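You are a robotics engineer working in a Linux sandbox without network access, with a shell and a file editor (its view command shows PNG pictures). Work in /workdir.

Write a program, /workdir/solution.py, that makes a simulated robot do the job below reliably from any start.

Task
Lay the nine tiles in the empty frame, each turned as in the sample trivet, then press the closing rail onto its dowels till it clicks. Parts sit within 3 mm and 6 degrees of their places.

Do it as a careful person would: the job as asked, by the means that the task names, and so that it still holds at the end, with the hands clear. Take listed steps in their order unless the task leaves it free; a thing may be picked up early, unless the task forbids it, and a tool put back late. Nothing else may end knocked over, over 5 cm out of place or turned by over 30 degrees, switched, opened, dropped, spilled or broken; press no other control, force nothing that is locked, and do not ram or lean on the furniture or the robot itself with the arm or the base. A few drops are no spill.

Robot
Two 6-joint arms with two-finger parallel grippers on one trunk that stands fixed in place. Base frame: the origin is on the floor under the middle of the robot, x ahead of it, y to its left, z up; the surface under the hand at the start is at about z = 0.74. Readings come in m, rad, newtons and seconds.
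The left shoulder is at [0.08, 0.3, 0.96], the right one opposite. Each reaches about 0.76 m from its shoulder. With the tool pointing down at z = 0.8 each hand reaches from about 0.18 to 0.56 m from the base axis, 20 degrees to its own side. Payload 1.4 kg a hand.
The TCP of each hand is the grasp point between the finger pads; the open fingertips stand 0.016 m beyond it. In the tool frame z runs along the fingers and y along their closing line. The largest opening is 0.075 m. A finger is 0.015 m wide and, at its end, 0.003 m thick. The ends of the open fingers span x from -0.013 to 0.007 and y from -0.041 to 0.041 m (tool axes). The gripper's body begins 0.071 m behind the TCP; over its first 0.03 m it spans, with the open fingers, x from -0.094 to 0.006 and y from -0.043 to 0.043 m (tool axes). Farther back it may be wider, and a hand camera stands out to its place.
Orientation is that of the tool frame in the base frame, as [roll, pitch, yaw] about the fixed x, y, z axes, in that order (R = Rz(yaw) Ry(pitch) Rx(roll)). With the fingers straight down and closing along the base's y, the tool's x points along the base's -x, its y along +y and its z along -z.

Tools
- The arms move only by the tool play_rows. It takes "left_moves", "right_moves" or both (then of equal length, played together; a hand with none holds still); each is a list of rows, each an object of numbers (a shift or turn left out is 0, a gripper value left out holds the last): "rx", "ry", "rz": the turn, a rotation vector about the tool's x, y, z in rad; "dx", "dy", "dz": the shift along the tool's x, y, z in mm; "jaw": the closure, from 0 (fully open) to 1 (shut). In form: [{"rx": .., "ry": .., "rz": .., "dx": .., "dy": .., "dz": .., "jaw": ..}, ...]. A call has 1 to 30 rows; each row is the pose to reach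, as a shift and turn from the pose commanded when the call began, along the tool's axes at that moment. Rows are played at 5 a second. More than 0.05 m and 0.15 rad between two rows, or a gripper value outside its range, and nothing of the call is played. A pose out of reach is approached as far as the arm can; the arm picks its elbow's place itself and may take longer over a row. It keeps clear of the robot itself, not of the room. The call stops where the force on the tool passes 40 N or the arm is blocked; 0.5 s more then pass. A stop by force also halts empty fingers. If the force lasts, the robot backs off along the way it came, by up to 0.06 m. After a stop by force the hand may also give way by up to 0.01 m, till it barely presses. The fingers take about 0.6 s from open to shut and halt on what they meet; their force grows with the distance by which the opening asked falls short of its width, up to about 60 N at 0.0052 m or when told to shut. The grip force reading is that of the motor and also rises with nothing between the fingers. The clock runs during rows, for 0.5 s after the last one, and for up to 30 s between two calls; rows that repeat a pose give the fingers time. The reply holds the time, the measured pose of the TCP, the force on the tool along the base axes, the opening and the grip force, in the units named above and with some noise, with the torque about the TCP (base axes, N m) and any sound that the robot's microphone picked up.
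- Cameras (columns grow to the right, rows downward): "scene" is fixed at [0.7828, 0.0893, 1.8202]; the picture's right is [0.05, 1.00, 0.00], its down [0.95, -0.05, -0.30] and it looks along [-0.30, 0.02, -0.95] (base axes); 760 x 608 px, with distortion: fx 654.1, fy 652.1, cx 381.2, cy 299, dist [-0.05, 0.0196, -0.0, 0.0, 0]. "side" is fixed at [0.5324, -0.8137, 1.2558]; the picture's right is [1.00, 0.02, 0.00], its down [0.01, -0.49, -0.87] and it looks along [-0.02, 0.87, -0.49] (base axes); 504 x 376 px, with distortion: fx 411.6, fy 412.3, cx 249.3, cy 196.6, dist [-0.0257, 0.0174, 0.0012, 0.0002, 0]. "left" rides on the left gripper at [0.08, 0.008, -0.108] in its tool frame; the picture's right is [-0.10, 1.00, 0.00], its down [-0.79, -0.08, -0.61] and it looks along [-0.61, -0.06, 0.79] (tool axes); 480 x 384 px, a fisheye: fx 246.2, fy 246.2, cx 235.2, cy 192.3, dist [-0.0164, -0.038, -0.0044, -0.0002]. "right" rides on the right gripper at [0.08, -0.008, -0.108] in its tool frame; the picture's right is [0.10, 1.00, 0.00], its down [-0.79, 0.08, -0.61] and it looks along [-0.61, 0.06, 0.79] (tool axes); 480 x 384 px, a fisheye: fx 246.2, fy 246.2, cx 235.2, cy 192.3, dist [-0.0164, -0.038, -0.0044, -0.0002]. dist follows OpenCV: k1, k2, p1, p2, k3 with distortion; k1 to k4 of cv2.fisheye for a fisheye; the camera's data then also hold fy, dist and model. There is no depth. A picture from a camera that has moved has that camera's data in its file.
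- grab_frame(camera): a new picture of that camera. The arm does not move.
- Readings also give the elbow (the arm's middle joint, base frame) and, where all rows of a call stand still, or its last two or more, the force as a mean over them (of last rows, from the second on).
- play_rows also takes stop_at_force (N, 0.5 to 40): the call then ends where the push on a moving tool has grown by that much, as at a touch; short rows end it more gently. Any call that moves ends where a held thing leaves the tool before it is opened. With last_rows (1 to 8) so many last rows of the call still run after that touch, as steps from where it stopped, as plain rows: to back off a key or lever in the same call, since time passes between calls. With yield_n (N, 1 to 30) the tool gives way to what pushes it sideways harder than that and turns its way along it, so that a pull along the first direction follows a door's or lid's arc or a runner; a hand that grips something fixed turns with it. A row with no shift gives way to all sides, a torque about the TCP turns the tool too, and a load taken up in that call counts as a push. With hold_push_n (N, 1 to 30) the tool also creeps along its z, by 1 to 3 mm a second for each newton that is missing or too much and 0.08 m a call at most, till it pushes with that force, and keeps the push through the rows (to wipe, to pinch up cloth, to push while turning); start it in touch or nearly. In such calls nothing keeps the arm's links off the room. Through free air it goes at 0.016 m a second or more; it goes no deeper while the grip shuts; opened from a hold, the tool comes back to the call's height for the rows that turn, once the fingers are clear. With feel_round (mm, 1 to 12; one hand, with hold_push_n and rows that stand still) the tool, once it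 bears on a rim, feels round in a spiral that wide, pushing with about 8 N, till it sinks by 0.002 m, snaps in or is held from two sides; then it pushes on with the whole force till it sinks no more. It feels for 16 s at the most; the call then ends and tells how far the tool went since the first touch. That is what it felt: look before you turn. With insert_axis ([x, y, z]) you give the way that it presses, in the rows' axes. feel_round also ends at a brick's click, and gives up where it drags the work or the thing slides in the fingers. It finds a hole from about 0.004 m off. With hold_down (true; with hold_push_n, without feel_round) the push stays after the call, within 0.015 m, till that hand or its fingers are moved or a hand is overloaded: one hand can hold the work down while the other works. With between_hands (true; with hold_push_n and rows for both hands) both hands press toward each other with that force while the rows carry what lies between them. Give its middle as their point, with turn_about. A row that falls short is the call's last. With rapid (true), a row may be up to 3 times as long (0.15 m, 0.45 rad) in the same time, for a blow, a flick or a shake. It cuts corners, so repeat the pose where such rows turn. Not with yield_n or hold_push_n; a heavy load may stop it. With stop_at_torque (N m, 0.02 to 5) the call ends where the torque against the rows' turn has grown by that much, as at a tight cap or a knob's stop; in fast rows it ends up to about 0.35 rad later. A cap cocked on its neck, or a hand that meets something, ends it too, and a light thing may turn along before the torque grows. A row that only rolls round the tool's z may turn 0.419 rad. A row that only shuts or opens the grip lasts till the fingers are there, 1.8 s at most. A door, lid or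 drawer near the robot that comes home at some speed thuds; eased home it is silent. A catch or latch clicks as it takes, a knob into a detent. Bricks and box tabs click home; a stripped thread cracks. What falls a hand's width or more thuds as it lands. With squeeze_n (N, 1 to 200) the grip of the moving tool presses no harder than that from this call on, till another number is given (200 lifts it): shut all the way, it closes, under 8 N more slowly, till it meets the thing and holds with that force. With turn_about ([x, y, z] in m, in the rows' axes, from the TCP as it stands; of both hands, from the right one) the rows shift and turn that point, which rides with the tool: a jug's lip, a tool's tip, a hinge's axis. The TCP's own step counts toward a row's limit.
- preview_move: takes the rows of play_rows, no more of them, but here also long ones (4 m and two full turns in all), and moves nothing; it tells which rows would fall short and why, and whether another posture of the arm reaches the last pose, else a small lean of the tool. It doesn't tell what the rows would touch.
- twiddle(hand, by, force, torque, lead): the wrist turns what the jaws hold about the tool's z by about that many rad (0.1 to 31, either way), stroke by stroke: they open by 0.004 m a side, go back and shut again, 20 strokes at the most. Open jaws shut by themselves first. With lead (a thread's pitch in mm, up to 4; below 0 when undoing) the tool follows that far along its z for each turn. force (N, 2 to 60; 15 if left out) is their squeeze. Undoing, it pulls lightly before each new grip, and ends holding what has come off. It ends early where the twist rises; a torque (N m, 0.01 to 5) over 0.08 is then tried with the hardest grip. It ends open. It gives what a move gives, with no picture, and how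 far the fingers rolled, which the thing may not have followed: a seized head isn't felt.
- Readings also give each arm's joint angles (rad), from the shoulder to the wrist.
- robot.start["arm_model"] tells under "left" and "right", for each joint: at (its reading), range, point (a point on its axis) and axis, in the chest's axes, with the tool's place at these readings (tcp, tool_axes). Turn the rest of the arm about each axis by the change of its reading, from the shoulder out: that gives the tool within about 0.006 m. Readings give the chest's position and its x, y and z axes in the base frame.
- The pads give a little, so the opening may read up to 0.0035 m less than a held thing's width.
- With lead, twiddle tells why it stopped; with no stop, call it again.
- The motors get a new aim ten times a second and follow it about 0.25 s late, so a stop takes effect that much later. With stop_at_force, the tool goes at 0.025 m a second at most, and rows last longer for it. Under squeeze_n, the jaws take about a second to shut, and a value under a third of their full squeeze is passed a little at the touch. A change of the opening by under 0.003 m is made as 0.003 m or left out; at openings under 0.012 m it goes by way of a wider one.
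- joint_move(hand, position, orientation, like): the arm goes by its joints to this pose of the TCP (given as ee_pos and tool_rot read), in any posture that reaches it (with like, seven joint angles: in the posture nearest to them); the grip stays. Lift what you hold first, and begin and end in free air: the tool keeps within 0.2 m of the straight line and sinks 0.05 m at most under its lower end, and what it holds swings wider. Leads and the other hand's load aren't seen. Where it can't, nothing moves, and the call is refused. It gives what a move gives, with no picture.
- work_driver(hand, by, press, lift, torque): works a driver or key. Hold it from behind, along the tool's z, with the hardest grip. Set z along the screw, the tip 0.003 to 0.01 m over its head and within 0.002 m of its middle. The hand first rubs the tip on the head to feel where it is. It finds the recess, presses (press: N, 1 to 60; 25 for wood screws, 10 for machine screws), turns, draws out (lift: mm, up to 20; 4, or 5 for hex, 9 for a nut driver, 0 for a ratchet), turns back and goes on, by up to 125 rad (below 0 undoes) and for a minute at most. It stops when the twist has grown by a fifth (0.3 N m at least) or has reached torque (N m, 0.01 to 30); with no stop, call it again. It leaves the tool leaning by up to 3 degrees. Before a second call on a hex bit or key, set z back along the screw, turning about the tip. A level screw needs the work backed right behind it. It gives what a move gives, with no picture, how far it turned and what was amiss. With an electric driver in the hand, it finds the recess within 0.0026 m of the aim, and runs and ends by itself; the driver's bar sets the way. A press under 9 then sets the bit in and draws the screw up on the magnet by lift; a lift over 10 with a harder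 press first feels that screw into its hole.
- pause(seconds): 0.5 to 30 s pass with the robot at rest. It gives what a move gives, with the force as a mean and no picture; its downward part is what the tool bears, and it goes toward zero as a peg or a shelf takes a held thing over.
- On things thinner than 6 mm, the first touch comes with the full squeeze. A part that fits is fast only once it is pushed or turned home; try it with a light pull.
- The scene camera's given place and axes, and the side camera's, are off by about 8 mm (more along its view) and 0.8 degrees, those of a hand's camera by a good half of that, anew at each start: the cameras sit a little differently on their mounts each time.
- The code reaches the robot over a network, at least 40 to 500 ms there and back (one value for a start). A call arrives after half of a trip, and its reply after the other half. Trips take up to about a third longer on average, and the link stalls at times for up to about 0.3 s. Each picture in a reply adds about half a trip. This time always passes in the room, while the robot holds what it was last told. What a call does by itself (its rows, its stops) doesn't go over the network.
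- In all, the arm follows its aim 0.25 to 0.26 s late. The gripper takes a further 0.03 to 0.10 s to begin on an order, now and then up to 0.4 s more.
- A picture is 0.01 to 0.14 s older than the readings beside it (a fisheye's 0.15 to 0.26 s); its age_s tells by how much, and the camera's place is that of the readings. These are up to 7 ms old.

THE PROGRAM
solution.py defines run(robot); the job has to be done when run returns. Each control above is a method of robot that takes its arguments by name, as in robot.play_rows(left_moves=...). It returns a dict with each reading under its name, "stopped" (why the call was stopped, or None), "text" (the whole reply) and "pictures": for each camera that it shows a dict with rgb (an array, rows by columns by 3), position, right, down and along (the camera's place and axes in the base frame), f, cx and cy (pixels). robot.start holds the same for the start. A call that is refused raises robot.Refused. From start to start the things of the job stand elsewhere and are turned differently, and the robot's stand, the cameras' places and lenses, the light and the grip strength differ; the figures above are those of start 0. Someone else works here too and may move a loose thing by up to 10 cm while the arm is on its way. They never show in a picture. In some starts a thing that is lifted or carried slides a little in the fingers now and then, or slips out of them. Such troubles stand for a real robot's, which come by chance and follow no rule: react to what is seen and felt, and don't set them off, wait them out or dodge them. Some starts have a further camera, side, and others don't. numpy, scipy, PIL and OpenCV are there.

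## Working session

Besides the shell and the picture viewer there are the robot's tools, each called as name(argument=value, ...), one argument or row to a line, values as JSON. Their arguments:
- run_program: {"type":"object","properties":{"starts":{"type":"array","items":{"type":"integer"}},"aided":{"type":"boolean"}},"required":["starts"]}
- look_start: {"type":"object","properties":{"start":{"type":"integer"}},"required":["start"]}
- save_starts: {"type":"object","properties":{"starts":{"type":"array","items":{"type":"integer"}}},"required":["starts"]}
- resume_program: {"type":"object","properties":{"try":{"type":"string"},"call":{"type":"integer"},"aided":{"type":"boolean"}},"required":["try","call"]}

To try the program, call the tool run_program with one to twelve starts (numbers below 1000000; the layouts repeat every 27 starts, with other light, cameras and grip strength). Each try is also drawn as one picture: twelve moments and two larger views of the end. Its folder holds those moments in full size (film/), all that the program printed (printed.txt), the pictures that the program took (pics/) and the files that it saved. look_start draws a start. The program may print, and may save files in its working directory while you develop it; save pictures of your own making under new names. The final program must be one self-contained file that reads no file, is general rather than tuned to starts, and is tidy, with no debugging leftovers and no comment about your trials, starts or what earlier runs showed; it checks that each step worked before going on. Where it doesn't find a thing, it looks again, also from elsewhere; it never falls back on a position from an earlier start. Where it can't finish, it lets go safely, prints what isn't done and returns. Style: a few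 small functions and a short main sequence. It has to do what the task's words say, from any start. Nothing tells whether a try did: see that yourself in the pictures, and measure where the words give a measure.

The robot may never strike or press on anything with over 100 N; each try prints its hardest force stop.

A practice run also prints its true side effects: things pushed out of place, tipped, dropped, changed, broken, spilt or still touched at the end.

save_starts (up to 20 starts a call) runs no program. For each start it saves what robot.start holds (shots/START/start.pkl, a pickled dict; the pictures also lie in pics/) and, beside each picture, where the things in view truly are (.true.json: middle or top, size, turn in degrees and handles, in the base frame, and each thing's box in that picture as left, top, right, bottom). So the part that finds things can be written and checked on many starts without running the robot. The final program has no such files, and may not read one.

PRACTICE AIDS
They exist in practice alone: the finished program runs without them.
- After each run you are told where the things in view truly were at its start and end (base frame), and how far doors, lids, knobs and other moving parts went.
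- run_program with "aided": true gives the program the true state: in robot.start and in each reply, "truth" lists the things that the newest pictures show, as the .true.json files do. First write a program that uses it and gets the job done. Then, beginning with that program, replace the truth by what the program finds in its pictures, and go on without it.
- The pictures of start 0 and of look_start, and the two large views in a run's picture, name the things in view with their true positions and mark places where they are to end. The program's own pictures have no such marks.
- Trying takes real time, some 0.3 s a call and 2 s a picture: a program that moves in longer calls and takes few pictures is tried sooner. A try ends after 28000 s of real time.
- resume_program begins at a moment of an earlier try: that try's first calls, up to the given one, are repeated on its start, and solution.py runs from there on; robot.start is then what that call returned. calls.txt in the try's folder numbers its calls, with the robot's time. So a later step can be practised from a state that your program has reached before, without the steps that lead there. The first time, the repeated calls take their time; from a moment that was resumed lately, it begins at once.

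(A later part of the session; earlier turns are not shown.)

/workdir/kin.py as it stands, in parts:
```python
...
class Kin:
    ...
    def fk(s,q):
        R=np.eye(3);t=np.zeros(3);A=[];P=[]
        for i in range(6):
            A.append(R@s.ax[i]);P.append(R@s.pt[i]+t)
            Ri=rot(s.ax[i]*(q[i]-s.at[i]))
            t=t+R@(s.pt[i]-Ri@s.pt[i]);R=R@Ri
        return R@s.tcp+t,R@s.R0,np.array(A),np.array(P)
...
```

View /workdir/v/a.png

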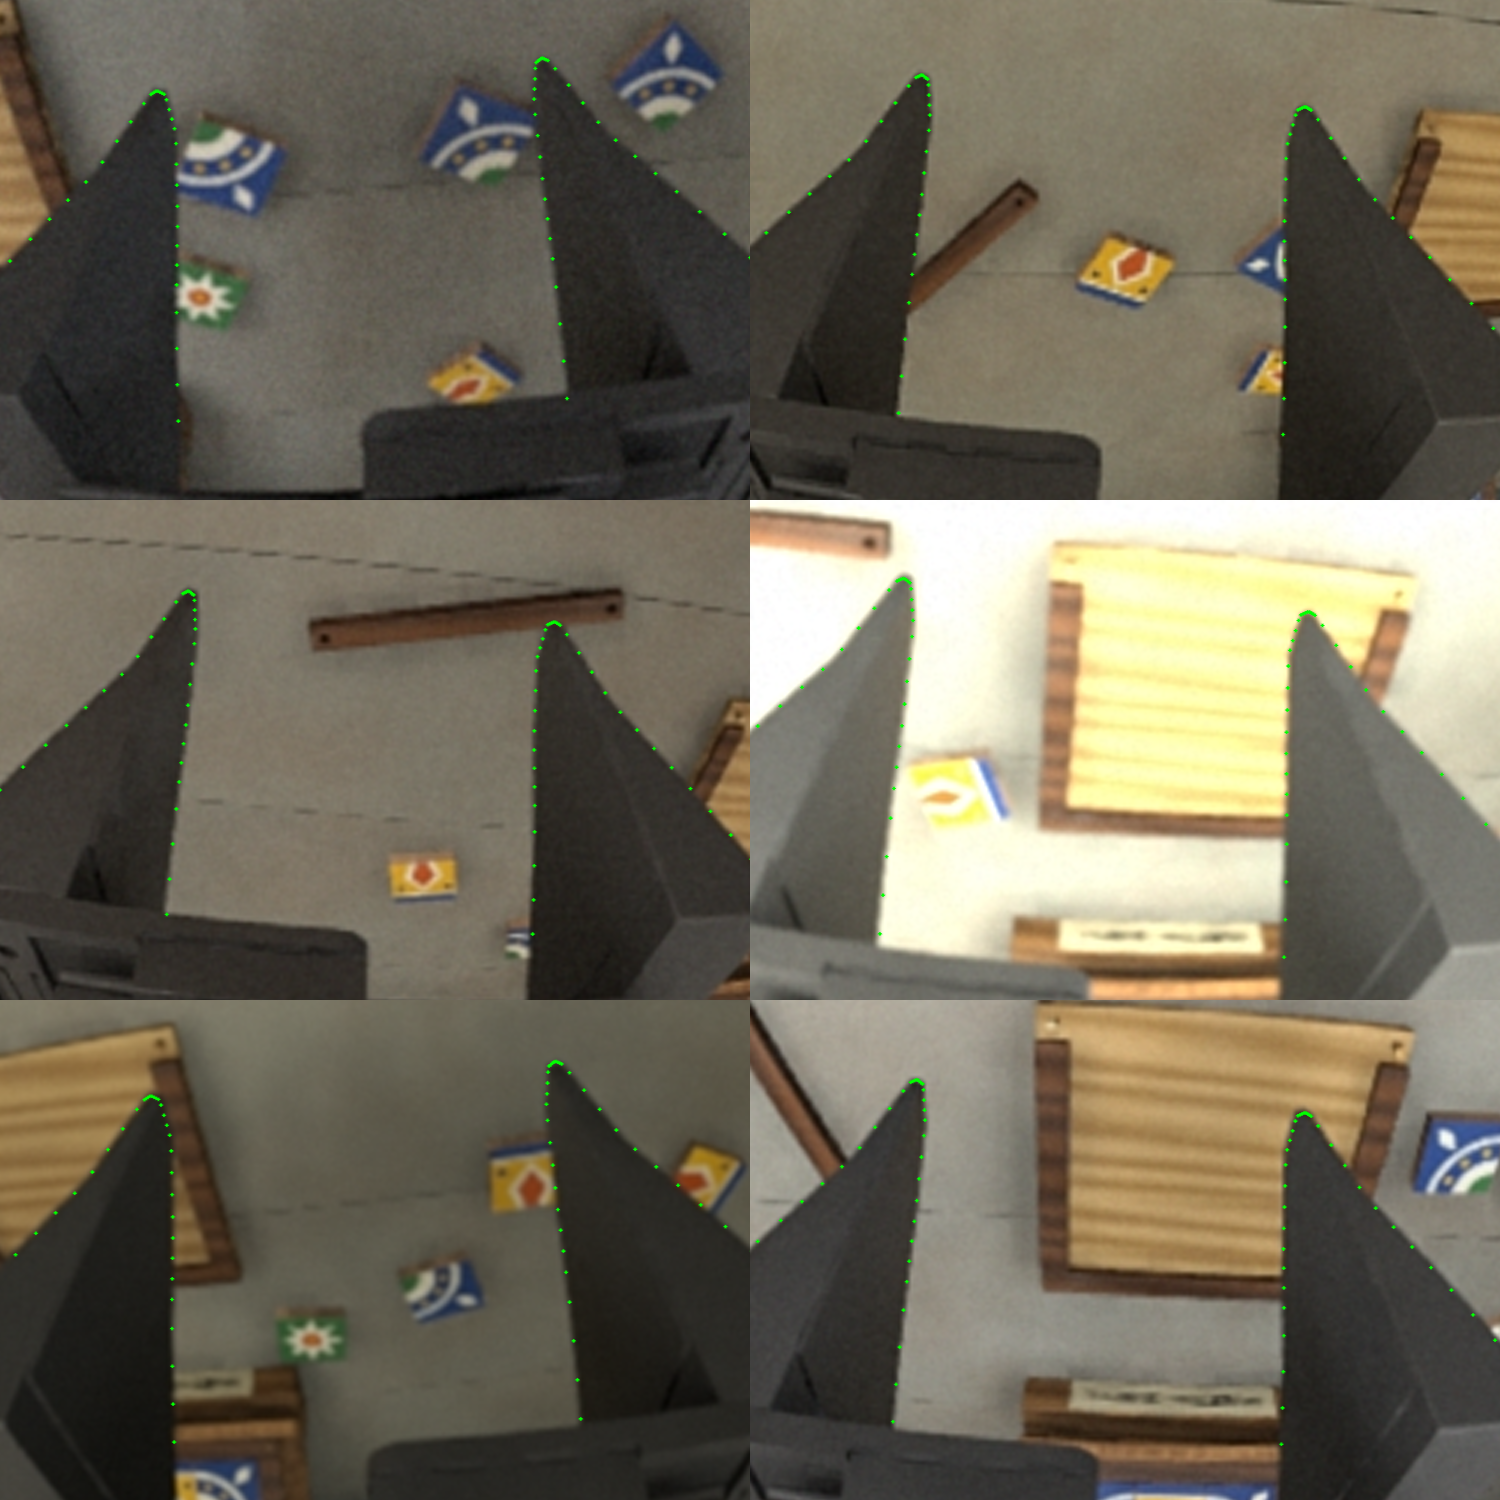

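```bash
cd /workdir; cat > src/a_geom.py <<'E'
"""Lays nine tiles in a trivet frame as in the sample, then presses the closing rail onto its dowels.

The fixed camera maps the table. All close work is steered by the hand cameras, which measure the
things against the fingers. Tiles go in row by row from the back wall: each is set down a little
short of its cell, where there is room for the fingers, and is then pushed home with the fingertips.
"""
import itertools
from dataclasses import dataclass

import cv2
import numpy as np
from scipy import fft, ndimage
from scipy.spatial.transform import Rotation

MM = 0.001
DEG = np.pi / 180
QUARTER = np.pi / 2


class Failed(Exception):
    """A step did not work."""


# ---------------------------------------------------------------- poses (4 x 4 matrices)

def shift(x=0.0, y=0.0, z=0.0):
    pose = np.eye(4)
    pose[:3, 3] = x, y, z
    return pose


def turn(x=0.0, y=0.0, z=0.0):
    pose = np.eye(4)
    pose[:3, :3] = cv2.Rodrigues(np.array([x, y, z], float))[0]
    return pose


def inv(pose):
    return np.linalg.inv(pose)


def norm(vectors):
    return np.linalg.norm(vectors, axis=-1)


def apply(pose, points):
    return np.asarray(points) @ pose[:3, :3].T + pose[:3, 3]


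def twist(pose):
    """The shift and the rotation vector of a pose."""
    return np.r_[pose[:3, 3], Rotation.from_matrix(pose[:3, :3]).as_rotvec()]


def untwist(six):
    return shift(*six[:3]) @ turn(*six[3:])


def difference(goal, pose):
    """The shift and the turn, along the base axes, that lead from pose to goal."""
    return np.r_[goal[:3, 3] - pose[:3, 3], twist(goal @ inv(pose))[3:]]


def pose_of(position, axes):
    pose = shift(*position)
    pose[:3, :3] = Rotation.from_matrix(np.transpose(axes)).as_matrix()
    return pose


def yaw_of(pose):
    return np.arctan2(pose[1, 0] - pose[0, 1], pose[0, 0] + pose[1, 1])


def tilt_of(pose):
    return np.arccos(np.clip(pose[2, 2], -1, 1))


def apart(one, other):
    return norm(one[:2, 3] - other[:2, 3])


def level(pose, z):
    """The same place and yaw, lying flat at height z."""
    return shift(pose[0, 3], pose[1, 3], z) @ turn(z=yaw_of(pose))


def wrap(angle, period=2 * np.pi):
    return (angle + period / 2) % period - period / 2

E
cat > src/b_things.py <<'E'

# ---------------------------------------------------------------- the things and their looks

TABLE = 0.74
THICK = 11 * MM
FLOOR = 10 * MM
PITCH = 51 * MM
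DOWEL = 85 * MM
CELLS = [(row, column) for row in (1, 0, -1) for column in (1, -1, 0)]

GREY, PINE, WALNUT, CLAY, BLACK = (135, 135, 125), (190, 150, 90), (85, 55, 40), (125, 85, 60), (20, 15, 10)
BLUE, WHITE, YELLOW, RED, GREEN = (35, 65, 135), (215, 215, 195), (215, 170, 30), (175, 70, 35), (55, 120, 65)


def ring(x, y, radii):
    angles = np.arange(len(radii)) * 2 * np.pi / len(radii)
    return np.c_[x + radii * np.cos(angles), y + radii * np.sin(angles)]


def disc(x, y, radius):
    return ring(x, y, np.full(int(20 + 1.5 * radius), radius))


def mirrored(*half):
    return np.array([*half, *((-x, y) for x, y in half[::-1] if x)], float)


class Shape:
    """Boxes (low corner, high corner, top colour, side colour) and marks on the first one's top, in mm."""

    def __init__(self, name, boxes, marks=(), period=2 * np.pi, margin=0.0):
        self.name, self.period, self.margin = name, period, margin
        self.boxes = [(np.array(low) * MM, np.array(high) * MM, top, 0.7 * np.array(side))
                      for low, high, top, side in boxes]
        self.radius = max(norm(corner[:2]) for box in self.boxes for corner in box[:2])
        low, high = np.array(boxes[0][0][:2]), np.array(boxes[0][1][:2])
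        self.paint = np.full((*(np.round(10 * (high - low)).astype(int)[::-1] + 1), 3), boxes[0][2], np.uint8)
        samples = [sample for box in boxes for sample in self.box_edges(*box[:2])]
        for colour, outline in marks:
            cv2.fillPoly(self.paint, [np.round(160 * (outline - low)).astype(np.int32)], colour, shift=4)
            samples += [(np.r_[point, 0], np.r_[along, 0]) for point, along in self.mark_edges(outline)
                        if np.all((point > low + 1.5) & (point < high - 1.5))]
        self.points, self.along = np.transpose(samples, (1, 0, 2)) * MM

    @staticmethod
    def box_edges(low, high):
        for axis, side, z in itertools.product((0, 1), (low, high), (low[2], high[2])):
            for value in np.linspace(low[axis] + 2, high[axis] - 2, int((high[axis] - low[axis]) / 6) + 3):
                point = np.array([side[0], side[1], z], float)
                point[axis] = value
                yield point, np.eye(3)[axis]

    @staticmethod
    def mark_edges(outline):
        for corner, side in zip(outline, np.roll(outline, -1, 0) - outline):
            for part in np.linspace(0, 1, int(norm(side) / 4) + 3)[1:-1]:
                yield corner + part * side, side / norm(side)


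def tile_shape(name, colour, marks, period=2 * np.pi):
    return Shape(name, [((-25, -25, -11), (25, 25, 0), colour, CLAY)], marks, period)


TILES = [
    tile_shape('blue tile', BLUE, [
        *((colour, disc(-25, -25, r)) for colour, r in ((WHITE, 42), (BLUE, 37.2), (WHITE, 25.3), (GREEN, 15))),
        *((YELLOW, disc(x, y, 2.75)) for x, y in ((4.7, -15.45), (-2.95, -2.95), (-15.45, 4.7))),
        (WHITE, np.array([(5.8, 5.8), (17.4, 10.1), (20.8, 20.8), (10.1, 17.4)]))]),
    tile_shape('yellow tile', YELLOW, [
        (WHITE, mirrored((25, 13.8), (25, 25))), (BLUE, mirrored((25, 17), (25, 25))),
        (WHITE, mirrored((8.1, -25), (15.2, -7.8), (0, 12))), (RED, mirrored((4, -25), (9.55, -8.3), (0, 5.7))),
        (BLUE, disc(18.6, 6.2, 2.65)), (BLUE, disc(-18.6, 6.2, 2.65))]),
    tile_shape('green tile', GREEN, [
        (WHITE, ring(0, 0, np.tile([24.2, 12], 8))), (RED, disc(0, 0, 7.5)), (YELLOW, disc(0, 0, 2.9))], QUARTER),
]
RAIL = Shape('rail', [((-93.5, -8.5, -10), (93.5, 8.5, 0), WALNUT, WALNUT)],
             [(BLACK, disc(85, 0, 3.3)), (BLACK, disc(-85, 0, 3.3))], np.pi, margin=12 * MM)
FRAME = Shape('frame', [((-93.5, -93.5, -9), (93.5, 93.5, 0), PINE, PINE),
                        ((76.7, -93.5, 0), (93.5, 93.5, 6), WALNUT, WALNUT),
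                        ((-76, 76.7, 0), (76.7, 93.5, 6), WALNUT, WALNUT),
                        ((-76, -93.5, 0), (76.7, -76.7, 6), WALNUT, WALNUT)], margin=10 * MM)


@dataclass(eq=False)
class Thing:
    """The pose is that of the middle of the top; the frame's is on its floor, with x toward the back wall."""
    shape: Shape
    pose: np.ndarray

    def moved(self, motion):
        return Thing(self.shape, motion @ self.pose)

E
cat > src/c_vision.py <<'E'

# ---------------------------------------------------------------- seeing

OPPONENT = np.array([[0.4, 0.4, 0.4], [0.7, -0.7, 0], [0.4, 0.4, -0.8]], np.float32).T
FREE = np.array([0.02, 0.02, 0.02, 0.1, 0.1, 0.1])
FLAT = np.array([0.02, 0.02, 1e-5, 1e-4, 1e-4, 0.1])


def project(picture, points):
    """Pixels of points given in the camera's own axes."""
    x, y, z = np.moveaxis(points, -1, 0)
    k = picture['dist']
    if picture['model'] == 'fisheye':
        r = np.hypot(x, y) + 1e-12
        angle = np.minimum(np.arctan2(r, z), 1.3)
        scale = angle * np.polyval([*k[::-1], 1], angle ** 2) / r
        u, v = x * scale, y * scale
    else:
        x, y = x / z, y / z
        r2 = x * x + y * y
        scale = np.polyval([k[4], k[1], k[0], 1], r2)
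        u = x * scale + 2 * k[2] * x * y + k[3] * (r2 + 2 * x * x)
        v = y * scale + 2 * k[3] * x * y + k[2] * (r2 + 2 * y * y)
    return np.stack([picture['f'] * u + picture['cx'], picture['fy'] * v + picture['cy']], -1)


def sample(image, pixels):
    return cv2.remap(image, pixels.astype(np.float32), None, cv2.INTER_LINEAR)


def normals(pixels, ahead):
    along = ahead - pixels
    return np.c_[along[:, 1], -along[:, 0]] / (norm(along)[:, None] + 1e-12)


def camera_pose(picture):
    return pose_of(picture['position'], [picture['right'], picture['down'], picture['along']])


class View:
    """A picture, the camera's pose and the part of the picture that nothing hides."""

    def __init__(self, picture, pose):
        self.picture, self.pose = picture, pose
        self.image = picture['rgb'].astype(np.float32) @ OPPONENT
        self.clear = np.ones(self.image.shape[:2], np.float32)
        if picture['model'] == 'fisheye':
            v, u = np.indices(self.clear.shape)
            self.clear[np.hypot(u - picture['cx'], v - picture['cy']) > 0.93 * picture['f']] = 0

    def pixels(self, points):
        return project(self.picture, apply(inv(self.pose), points))

    def rays(self, pixels):
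        c = self.picture
        undistort = cv2.fisheye.undistortPoints if c['model'] == 'fisheye' else cv2.undistortPoints
        matrix = np.array([[c['f'], 0, c['cx']], [0, c['fy'], c['cy']], [0, 0, 1.0]])
        flat = undistort(pixels.reshape(-1, 1, 2).astype(float), matrix, np.array(c['dist'], float))[:, 0]
        return np.c_[flat, np.ones(len(flat))] @ self.pose[:3, :3].T

    def hide(self, outline):
        polygon = [np.round(self.pixels(outline)).astype(np.int32)]
        cv2.fillPoly(self.clear, polygon, 0)
        cv2.polylines(self.clear, polygon, True, 0, 3)


def cast(origin, rays, things):
    """The colour that each ray meets, and after how many of its lengths."""
    colour, depth = np.full((len(rays), 3), GREY, np.float32), np.full(len(rays), np.inf)
    for thing in things:
        start, ways = apply(inv(thing.pose), origin), (rays @ thing.pose[:3, :3]).T + 1e-12
        for index, (low, high, top, side) in enumerate(thing.shape.boxes):
            one, other = (low - start)[:, None] / ways, (high - start)[:, None] / ways
            entries = np.minimum(one, other)
            entry = entries.max(0)
            hit = np.flatnonzero((entry < np.maximum(one, other).min(0)) & (entry > 0) & (entry < depth))
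            depth[hit], colour[hit] = entry[hit], side
            hit = hit[entries[2, hit] == entry[hit]]
            u, v = np.round(1e4 * ((start - low)[:2, None] + ways[:2, hit] * entry[hit])).astype(int)
            colour[hit] = top if index else thing.shape.paint[v, u]
    return colour @ OPPONENT, depth


def plane_grid(plane, half, step):
    x, y = (np.arange(-round(h / step), round(h / step) + 1) * step for h in np.broadcast_to(half, 2))
    return apply(plane, np.stack(np.meshgrid(x, y, 0.0, indexing='ij'), -1)[:, :, 0])


def template(things, plane, eye, step):
    """How the things look on the plane from eye, and which part of that counts."""
    shape = things[0].shape
    grid = plane_grid(plane, shape.radius + shape.margin, step / 2)[:-1, :-1]
    colour, depth = cast(eye, grid.reshape(-1, 3) - eye, things)
    covered = (depth < (np.inf if shape.margin else 1 + 1e-6)).reshape(grid.shape[:2])
    mask = (ndimage.distance_transform_edt(~covered) * step / 2 <= shape.margin).astype(np.float32)
    colour = cv2.GaussianBlur(colour.reshape(grid.shape), (0, 0), 2)
    keep = slice((len(grid) // 2) % 2, None, 2)
    return colour[keep, keep], mask[keep, keep]


def likeness(view, plane, half, step, templates):
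    """The correlation of each template with the picture at each place of the plane, and those places."""
    size = len(templates[0][1])
    grid = plane_grid(plane, np.asarray(half) + size // 2 * step, step)
    pixels = view.pixels(grid)
    spacing = np.median(norm(np.diff(pixels, axis=1)))
    seen = sample(cv2.GaussianBlur(view.image, (0, 0), 0.3 + 0.6 * spacing), pixels)
    shape = [fft.next_fast_len(n, True) for n in seen.shape[:2]]
    rows, columns = np.array(seen.shape[:2]) - size + 1

    def spectra(colour, weight):
        layers = np.dstack([np.ones_like(weight), (colour ** 2).sum(2), colour]) * weight[..., None]
        return fft.rfft2(np.moveaxis(layers, 2, 0), shape)

    picture, scores = spectra(seen, sample(view.clear, pixels)), []
    for colour, mask in templates:
        model = spectra(colour, mask).conj()
        sums = fft.irfft2(np.array([*(picture * model[0]), *(picture[0] * model[1:]),
                                    (picture[2:] * model[2:]).sum(0)]), shape)[:, :rows, :columns]
        count = np.maximum(sums[0], 1)
        spread = [np.maximum(sums[i] - (sums[i + 1:i + 4] ** 2).sum(0) / count, 0) + 40 * count for i in (1, 5)]
        shared = sums[9] - (sums[2:5] * sums[6:9]).sum(0) / count
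        scores.append(shared / np.sqrt(spread[0] * spread[1]) * np.minimum(1, count / mask.sum() / 0.4))
    return np.array(scores), grid[size // 2:size // 2 + rows, size // 2:size // 2 + columns]


def candidates(view, thing, half, swing, riders=()):
    """Yields (score, pose) where the thing may lie, within half of its place and swing of its yaw."""
    shape, plane = thing.shape, thing.pose
    step = min(max(2 * MM, shape.radius / 30), 4 * MM)
    pace = 2.5 * step / shape.radius
    count = int(min(swing, shape.period / 2) / pace + 0.5)
    spins = [turn(z=yaw) for yaw in np.arange(-count, count + 1) * pace]
    eye = view.pose[:3, 3] if np.max(half) < 0.05 else apply(plane, [0, 0, 10.0])
    templates = [template([t.moved(plane @ spin @ inv(plane)) for t in (thing, *riders)], plane, eye, step)
                 for spin in spins]
    scores, places = likeness(view, plane, half, step, templates)
    best = scores.max(0)
    peaks = np.argwhere((best == ndimage.maximum_filter(best, 11)) & (best > 0.4))
    for i, j in sorted(peaks, key=lambda peak: -best[tuple(peak)]):
        yield best[i, j], shift(*places[i, j] - plane[:3, 3]) @ plane @ spins[scores[:, i, j].argmax()]


def find_edges(view, thing, others, scale):
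    """Seeks the thing's edges in the picture, each across its expected place.

    Gives the edge points that should show, where they were found, their normals and their weights.
    """
    eye, scene, shape = view.pose[:3, 3], [thing, *others], thing.shape
    points = apply(thing.pose, shape.points)
    pixels = view.pixels(points)
    across = normals(pixels, view.pixels(apply(thing.pose, shape.points + 0.1 * shape.along)))
    lines = pixels[:, None] + across[:, None] * (np.arange(36)[:, None] - 17.5) * scale / 2
    keep = np.flatnonzero((sample(view.clear, lines[:, 14:22]).min(1) > 0.99)
                          & (cast(eye, points - eye, scene)[1] > 0.995))
    if len(keep) < 12:
        raise Failed(f'the {shape.name} is hidden')
    wanted = cast(eye, view.rays(lines[keep, 10:26]), scene)[0].reshape(-1, 16, 3)
    shows = norm(wanted[:, 9] - wanted[:, 6]) > 25
    if shows.sum() < 12:
        raise Failed(f'the {shape.name} is hidden')
    keep = keep[shows]
    wanted = np.diff(ndimage.gaussian_filter1d(wanted[shows], 2.0, axis=1, mode='nearest'), axis=1)
    seen = np.diff(sample(cv2.GaussianBlur(view.image, (0, 0), 0.6 * scale), lines[keep]), axis=1)
    seen = np.lib.stride_tricks.sliding_window_view(seen, 15, axis=1)
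    score = np.einsum('nsck,nkc->ns', seen, wanted / norm(norm(wanted))[:, None, None])
    score /= np.sqrt((seen ** 2).sum((2, 3)) + 30)
    peak = (score[:, 1:-1] - 0.0006 * (np.arange(19) - 9) ** 2).argmax(1) + 1
    before, top, after = (score[np.arange(len(peak)), peak + i] for i in (-1, 0, 1))
    offset = peak - 10 + np.clip((after - before) / np.maximum(4 * top - 2 * (before + after), 1e-6), -1, 1)
    found = pixels[keep] + across[keep] * offset[:, None] * scale / 2
    return shape.points[keep], found, across[keep], top ** 2 * (top > 0.6)


def fit(view, thing, others=(), riders=(), slack=FREE, scales=(2, 1.4, 1, 1)):
    """The pose that brings the thing's edges onto those in the picture, and the share of them that then agree."""
    x, pose = np.zeros(6), thing.pose
    for scale in scales:
        carried = [rider.moved(pose @ inv(thing.pose)) for rider in riders]
        try:
            points, found, across, weight = find_edges(view, Thing(thing.shape, pose), [*others, *carried], scale)
        except Failed:
            return thing.pose, 0.0
        miss, *nudged = [((view.pixels(apply(thing.pose @ untwist(x + nudge), points)) - found) * across).sum(1)
                         for nudge in np.vstack([np.zeros(6), 1e-5 * np.eye(6)])]
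        slope = (np.array(nudged) - miss) / 1e-5
        for width in (4, 2, 1, 0.7, 0.5, 0.5):
            trust = slope * weight / (1 + (miss / (width * scale)) ** 2) ** 2 / scale ** 2
            change = -np.linalg.solve(trust @ slope.T + np.diag(slack ** -2), trust @ miss + x / slack ** 2)
            x, miss = x + change, miss + change @ slope
        pose = thing.pose @ untwist(x)
    return pose, np.mean((np.abs(miss) < 0.8) & (weight > 0))

E
cat > lib.py <<'E'
import pickle,glob,json,time,sys
for _f in sorted(glob.glob('/workdir/src/[a-y]_*.py')): exec(compile(open(_f).read(),_f,'exec'))
np.set_printoptions(precision=1,suppress=True,linewidth=200)
def overlay(view,things,z=2,col=(0,255,0)):
    im=cv2.resize(view.picture['rgb'],None,fx=z,fy=z,interpolation=cv2.INTER_CUBIC)
    m=cv2.resize(view.clear,None,fx=z,fy=z)<.5; im[m]=(im[m]*[1,.7,.7]).astype(np.uint8)
    for t in things:
        P=apply(t.pose,t.shape.points);ok=cast(view.pose[:3,3],P-view.pose[:3,3],things)[1]>.995
        for p in view.pixels(P[ok]): cv2.circle(im,tuple(np.clip((p+.5)*z*16-8,-1e5,1e5).astype(int)),10,col,-1,cv2.LINE_AA,4)
    return im
def sheet(ims,n,name='v/a.png'):
    h=max(i.shape[0] for i in ims);w=max(i.shape[1] for i in ims)
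    ims=[np.pad(i,((0,h-i.shape[0]),(0,w-i.shape[1]),(0,0))) for i in ims];ims+=[ims[0]*0]*(-len(ims)%n)
    cv2.imwrite(name,np.vstack([np.hstack(ims[i:i+n]) for i in range(0,len(ims),n)])[:,:,::-1])
def truth_of(s):
    T={}
    for f in sorted(glob.glob(f'shots/{s}/pics/*.true.json')):
        for t in json.load(open(f))['things']: T[(t['name'],tuple(t['centre']))]=t
    return list(T.values())
E
cat > t7.py <<'E'
exec(open('lib.py').read())
rows=[]
for s in range(27):
    st=pickle.load(open(f'shots/{s}/start.pkl','rb'));c=st['pictures']['scene'];v=View(c,camera_pose(c));T=truth_of(s)
    t0=time.time();out=[]
    for sh in TILES+[RAIL,FRAME]:
        good=[];bad=[]
        for sc,p in itertools.islice(candidates(v,Thing(sh,shift(.5,0,.751)),(.36,.65),np.pi if sh is not FRAME else .3),12 if sh in TILES else 3):
            p2,q=fit(v,Thing(sh,p),slack=FLAT,scales=(1,1))
            tt=[t for t in T if sh.name in t['name'] and norm(np.array(t['centre'][:2])-p2[:2,3])<.045]
            if tt and abs(wrap(yaw_of(p2)-(tt[0]['yaw']+90*(sh is FRAME))*DEG,sh.period))<6*DEG: good.append((sc,q))
            elif not(p2[0,3]>.64 and abs(p2[1,3]+.05)<.25): bad.append((sc,q))
        out.append(sh.name[0].upper()+' '+' '.join('%.0f/%.0f'%(a*100,b*100) for a,b in good)+(' (%s)'%' '.join('%.0f/%.0f'%(a*100,b*100) for a,b in sorted(bad,key=lambda x:-x[0]-x[1])[:1]) if bad else ''))
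    print(s,' '.join(out),'%.1fs'%(time.time()-t0),flush=True)
E
python t7.py
```

```text
0 B 90/94 89/95 84/79 82/83 (49/8) Y 93/96 91/90 81/75 (63/15) G 93/80 (47/23) R 72/35 (76/25) F 82/40 (42/9) 3.0s
1 B 92/90 92/96 91/92 91/89 (62/45) Y 95/96 95/93 95/94 94/94 (66/14) G 82/66 (41/15) R 73/89 (66/58) F  (87/60) 3.0s
2 B 90/76 88/76 82/68 79/72 (52/21) Y 92/81 92/79 91/95 83/66 (62/22) G 94/87 (50/19) R  (71/40) F 81/42 (45/15) 3.0s
3 B 92/90 84/83 84/79 78/64 (47/11) Y 88/79 85/83 83/58 78/66 (63/14) G 93/83 (47/25) R 72/91 (71/51) F 82/43 (46/8) 3.0s
4 B 92/91 91/91 90/75 89/85 (61/33) Y 94/88 94/91 92/83 (63/32) G 91/80 (44/24) R 60/48 (59/33) F 74/56 (46/15) 3.0s
5 B 92/95 91/66 88/66 85/51 (57/49) Y 93/93 93/89 92/77 89/65 (64/14) G 94/85 (46/26) R 67/52 (60/54) F 85/38 (56/18) 3.1s
6 B 92/92 90/99 90/97 56/73 (58/47) Y 74/68 70/80 (64/15) G 92/97 (46/20) R  (76/35) F 78/43 3.0s
7 B 91/91 90/92 89/92 71/68 (47/13) Y 94/93 92/96 90/84 84/68 (63/14) G 86/68 (50/19) R 74/51 (70/44) F 82/44 3.0s
8 B 93/90 93/91 92/87 91/89 (59/42) Y 96/93 93/96 88/87 73/60 (62/24) G 92/83 (49/23) R 67/32 (71/57) F 79/38 (45/12) 3.3s
9 B 94/90 92/94 89/81 86/65 (66/38) Y 94/95 93/94 93/91 92/92 (62/33) G 95/92 (51/13) R 58/47 (65/52) F 79/53 (47/9) 3.2s
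10 B 94/92 93/88 92/84 88/88 (47/14) Y 94/87 93/91 92/85 81/66 (63/31) G 92/81 (48/21) R 66/79 (59/60) F 84/52 (48/8) 3.4s
11 B 93/84 87/88 75/73 75/66 (48/10) Y 96/96 95/86 94/95 93/87 (63/34) G 95/89 (45/21) R 81/74 (58/39) F  (85/46) 3.3s
12 B 92/97 86/89 61/60 (48/15) Y 93/93 86/75 58/40 (63/18) G  (58/63) R  (67/54) F 83/62 3.3s
13 B 89/92 89/92 89/96 (61/45) Y 93/89 73/71 72/83 (63/15) G 93/85 (51/21) R 58/41 (70/47) F 82/51 (43/8) 3.5s
14 B 93/81 90/78 89/73 88/74 (61/40) Y 93/86 93/86 92/71 91/72 (63/30) G 94/89 (44/24) R 77/77 (66/59) F  (87/91) 3.5s
15 B 91/75 90/78 90/78 89/75 (58/33) Y 93/85 87/62 84/64 76/56 (63/30) G 68/66 (52/25) R 81/99 (59/40) F  (85/75) 3.4s
16 B 93/88 93/69 90/72 81/67 (47/8) Y 94/81 91/87 91/75 83/58 (61/28) G 92/78 (45/27) R 59/48 (68/62) F 83/56 (45/15) 3.7s
17 B 92/92 91/88 91/85 80/67 (48/13) Y 94/96 94/96 93/91 84/65 (64/15) G 87/68 (46/23) R 80/96 (62/54) F  (84/52) 3.4s
18 B 92/91 91/85 78/60 78/72 (48/15) Y 95/93 94/90 93/87 71/62 (63/23) G 91/81 (47/23) R 75/75 (68/45) F 81/43 (49/8) 3.4s
19 B 92/89 91/89 89/90 88/80 (47/12) Y 93/95 92/90 91/85 80/58 (62/20) G 92/85 (48/24) R 72/66 (65/46) F 83/53 (42/10) 3.1s
20 B 92/98 91/99 88/94 (61/45) Y 95/99 94/92 89/90 74/67 (66/16) G 95/91 (43/25) R 75/20 (76/35) F 80/49 (47/12) 3.3s
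21 B 94/95 92/94 92/96 77/70 (45/10) Y 93/96 92/91 92/93 84/69 (66/15) G 92/87 (54/17) R 77/97 (66/48) F 81/41 (45/13) 3.2s
22 B 94/96 90/87 88/75 49/56 (51/37) Y 92/98 82/66 79/77 (63/14) G 87/75 (47/19) R 61/47 (72/12) F 79/44 (44/7) 3.1s
23 B 83/63 81/69 78/63 77/62 (47/13) Y 95/91 93/93 76/62 75/68 (63/34) G 93/76 (45/25) R 65/44 (82/47) F 77/43 3.1s
24 B 92/88 91/91 91/89 83/74 (46/13) Y 95/88 94/87 93/87 91/88 (64/17) G 93/84 (46/25) R 75/71 (69/52) F 83/51 (57/17) 3.2s
25 B 92/92 89/89 85/75 67/69 (53/24) Y 94/99 94/97 92/88 89/86 (60/32) G 93/85 (49/18) R 66/22 (71/27) F 79/39 (42/7) 3.0s
26 B 91/83 90/88 89/89 68/62 (46/13) Y 94/86 93/79 92/87 90/83 (64/30) G 90/79 (48/20) R  (73/64) F 79/56 3.1s
```

```bash
cd /workdir; cat > t7.py <<'E'
exec(open('lib.py').read())
ims=[]
for s in (0,2,6,12,20,25):
    st=pickle.load(open(f'shots/{s}/start.pkl','rb'));c=st['pictures']['scene'];v=View(c,camera_pose(c));T=truth_of(s)
    th=[]
    for sh in [RAIL,FRAME]:
        for sc,p in itertools.islice(candidates(v,Thing(sh,shift(.5,0,.751)),(.36,.65),np.pi if sh is not FRAME else .3),4 if sh is RAIL else 1):
            p2,q=fit(v,Thing(sh,p),slack=FLAT,scales=(1,1));th.append(Thing(sh,p2))
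    ims.append(overlay(v,th,1))
sheet(ims,2)
E
python t7.py
```

```text
(no output)
```

View /workdir/v/a.png

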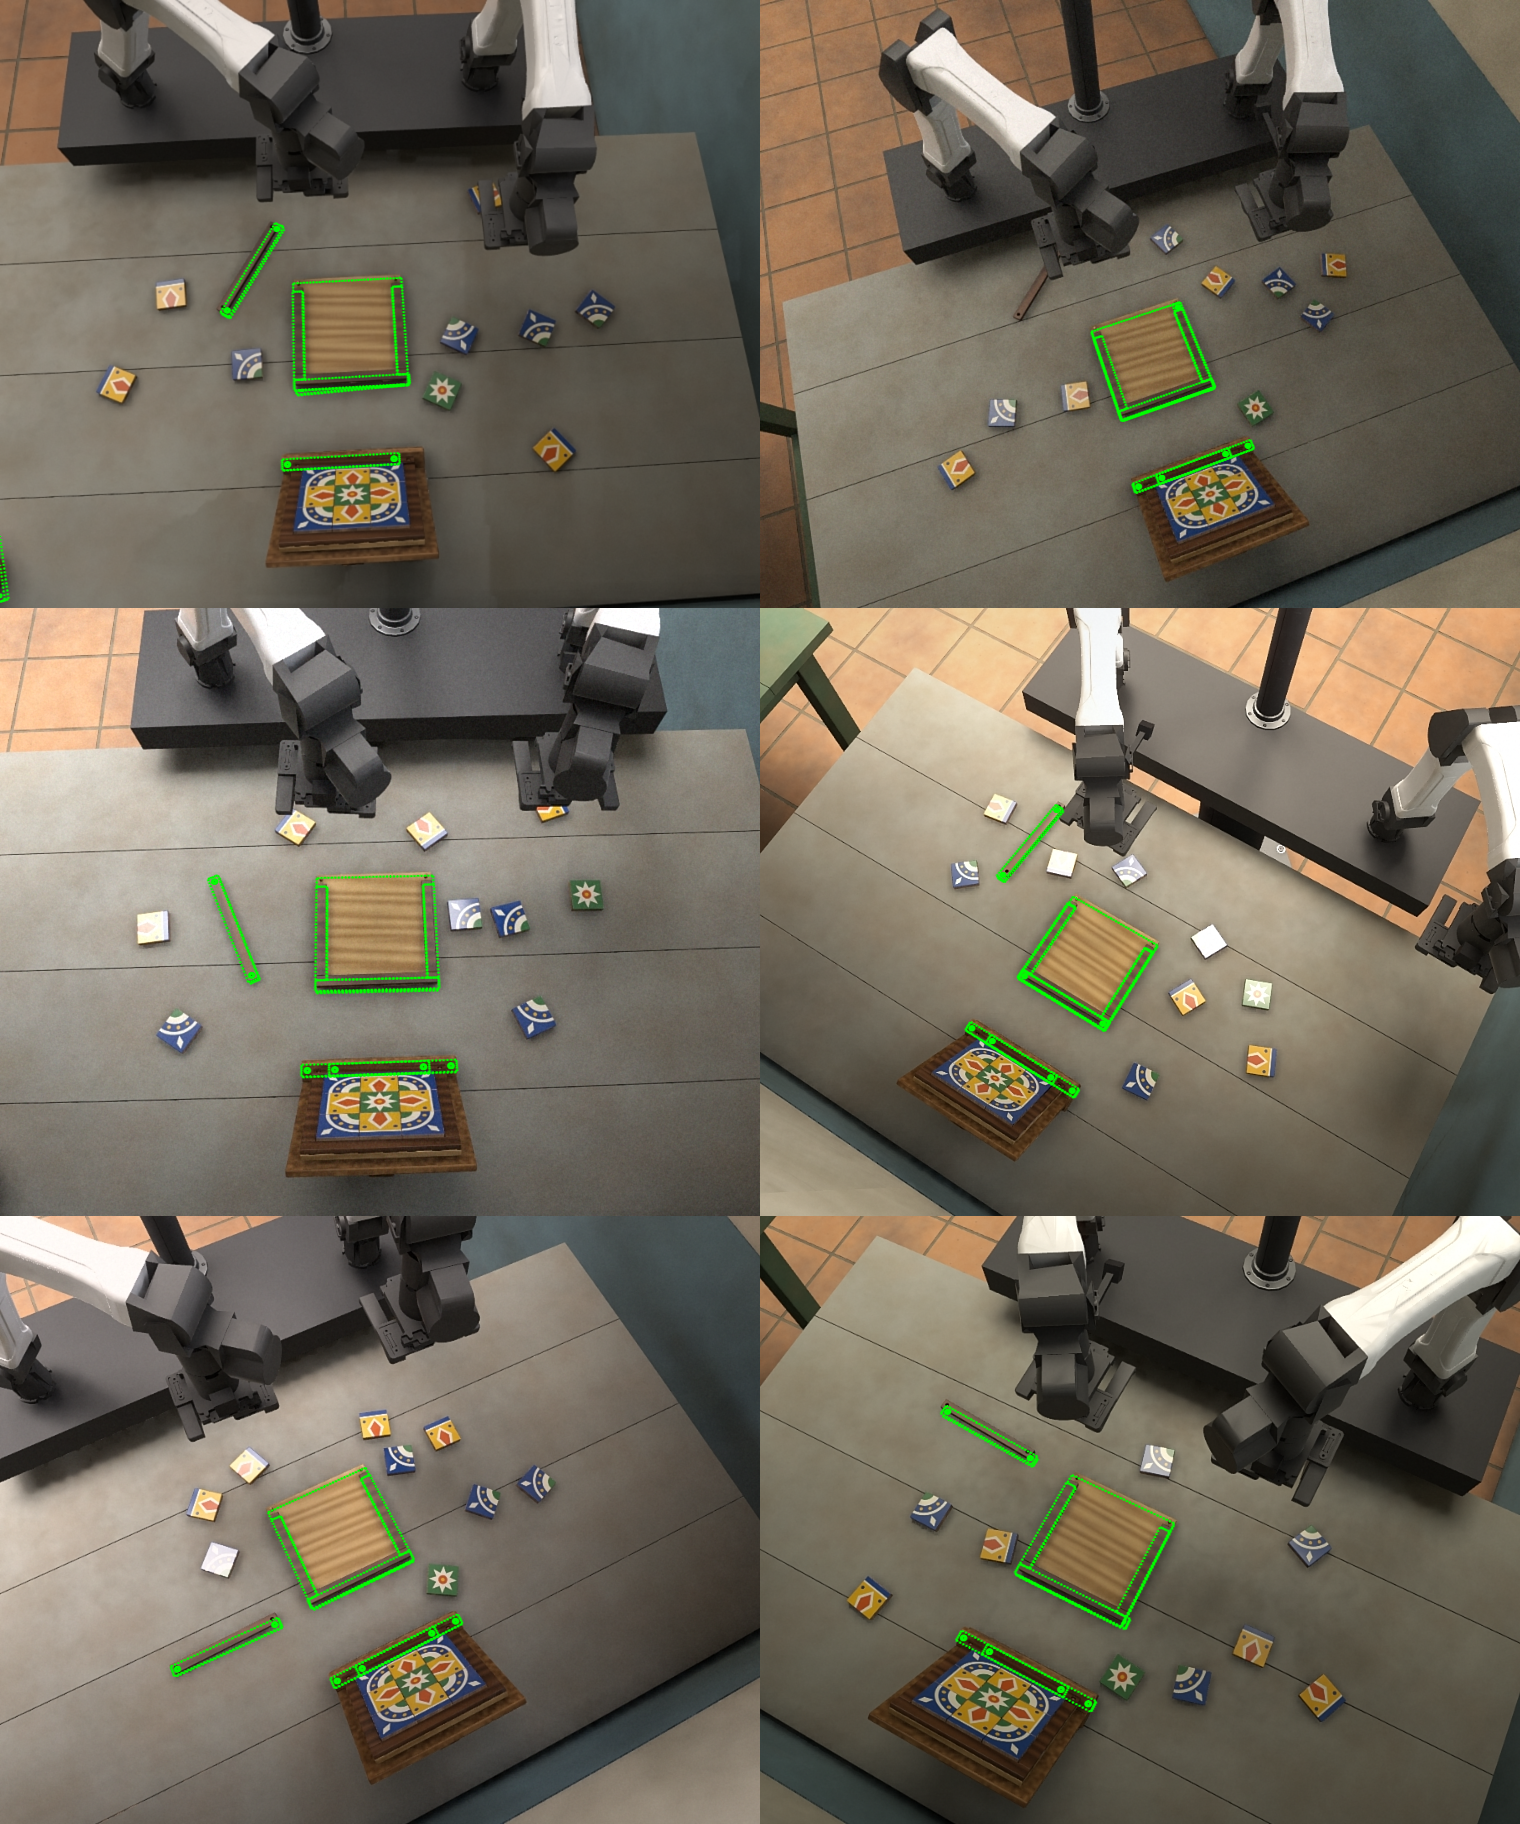

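```bash
cd /workdir; python - <<'E'
import pickle,numpy as np
np.set_printoptions(precision=3,suppress=True,linewidth=200)
st=pickle.load(open('shots/0/start.pkl','rb'))
for k,v in st['arm_model']['right'].items(): print(k,np.array(v).tolist())
print([k for k in st])
from kin import *
K=Kin(st,'right')
for e in np.arange(-.6,2.5,.2):
    q=np.array([0,1.,e,1,1.57,0]);p,R,A,P=K.fk(q);print(round(e,2),round(np.linalg.norm((P[3]-P[1])[[0,2]]),4),end='; ')
for s in range(0,27,3):
    st=pickle.load(open(f'shots/{s}/start.pkl','rb'));print(st['chest position'],st['chest axes'][0])
E
cat runs/008_start6/calls.txt | cut -c1-200 | head -12
```

```text
at [0.86307, 0.477, 0.0, 1.31231, 1.33779, 1.56155, 0.85765]
range [[-2.58309, 3.01942], [-1.53589, 2.05949], [0.0, 0.0], [0.03491, 3.05433], [-1.53589, 1.53589], [0.03491, 3.10669], [-2.05949, 2.05949]]
point [[0.06, -0.3, -0.0409], [0.073, -0.2848, 0.0], [0.073, -0.2848, 0.0], [0.1518, -0.1927, 0.2345], [0.3157, -0.0011, 0.24], [0.3421, 0.0297, 0.1666], [0.3165, 0.0003, 0.1307]]
axis [[0.0, 0.0, 1.0], [-0.7598, 0.6502, 0.0], [0.0, 0.0, 0.0], [-0.7598, 0.6502, 0.0], [-0.7598, 0.6502, 0.0], [-0.6501, -0.7597, -0.0145], [0.0023, 0.0171, -0.9999]]
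slides [False, False, False, False, False, False, False]
tcp [0.2728, 0.0023, -0.0004]
tool_axes [[-1.0, -0.0053, -0.0024], [-0.0054, 0.9998, 0.017], [0.0023, 0.0171, -0.9999]]
['stopped', 'text', 't', 'left_ee_pos', 'left_tool_rot', 'left_wrist_force', 'left_ft_torque', 'left_finger_gap', 'left_grip_force', 'left_joint angles', 'left_elbow', 'right_ee_pos', 'right_tool_rot', 'right_wrist_force', 'right_ft_torque', 'right_finger_gap', 'right_grip_force', 'right_joint angles', 'right_elbow', 'chest position', 'chest axes', 'pictures', 'arm_model']
-0.6 0.4713; -0.4 0.49; -0.2 0.5037; 0.0 0.5124; 0.2 0.5161; 0.4 0.5145; 0.6 0.5079; 0.8 0.4961; 1.0 0.4794; 1.2 0.4579; 1.4 0.4319; 1.6 0.4015; 1.8 0.3671; 2.0 0.3291; 2.2 0.2878; 2.4 0.2436; [-0.0, 0.0, 0.96] [1.0, -0.0004, 0.0]
[-0.0001, -0.0, 0.9599] [1.0, -0.0004, 0.0]
[0.0001, 0.0001, 0.96] [1.0, 0.0, 0.0]
[-0.0, -0.0001, 0.9598] [1.0, 0.0, 0.0]
[-0.0, 0.0001, 0.9601] [1.0, -0.0004, 0.0]
[-0.0, 0.0001, 0.9599] [1.0, -0.0004, 0.0]
[-0.0, -0.0002, 0.9601] [1.0, -0.0004, 0.0]
[-0.0, 0.0001, 0.9598] [1.0, -0.0004, 0.0]
[-0.0001, -0.0001, 0.9601] [1.0, -0.0004, 0.0]
1 1.1 s joint_move
2 2.5 s joint_move
3 4.2 s joint_move
4 4.3 s grab_frame
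5 5.3 s joint_move
6 5.5 s grab_frame
7 7.0 s joint_move
8 8.2 s play_rows
9 8.3 s grab_frame
10 9.8 s play_rows
11 10.0 s grab_frame
12 11.5 s play_rows
```

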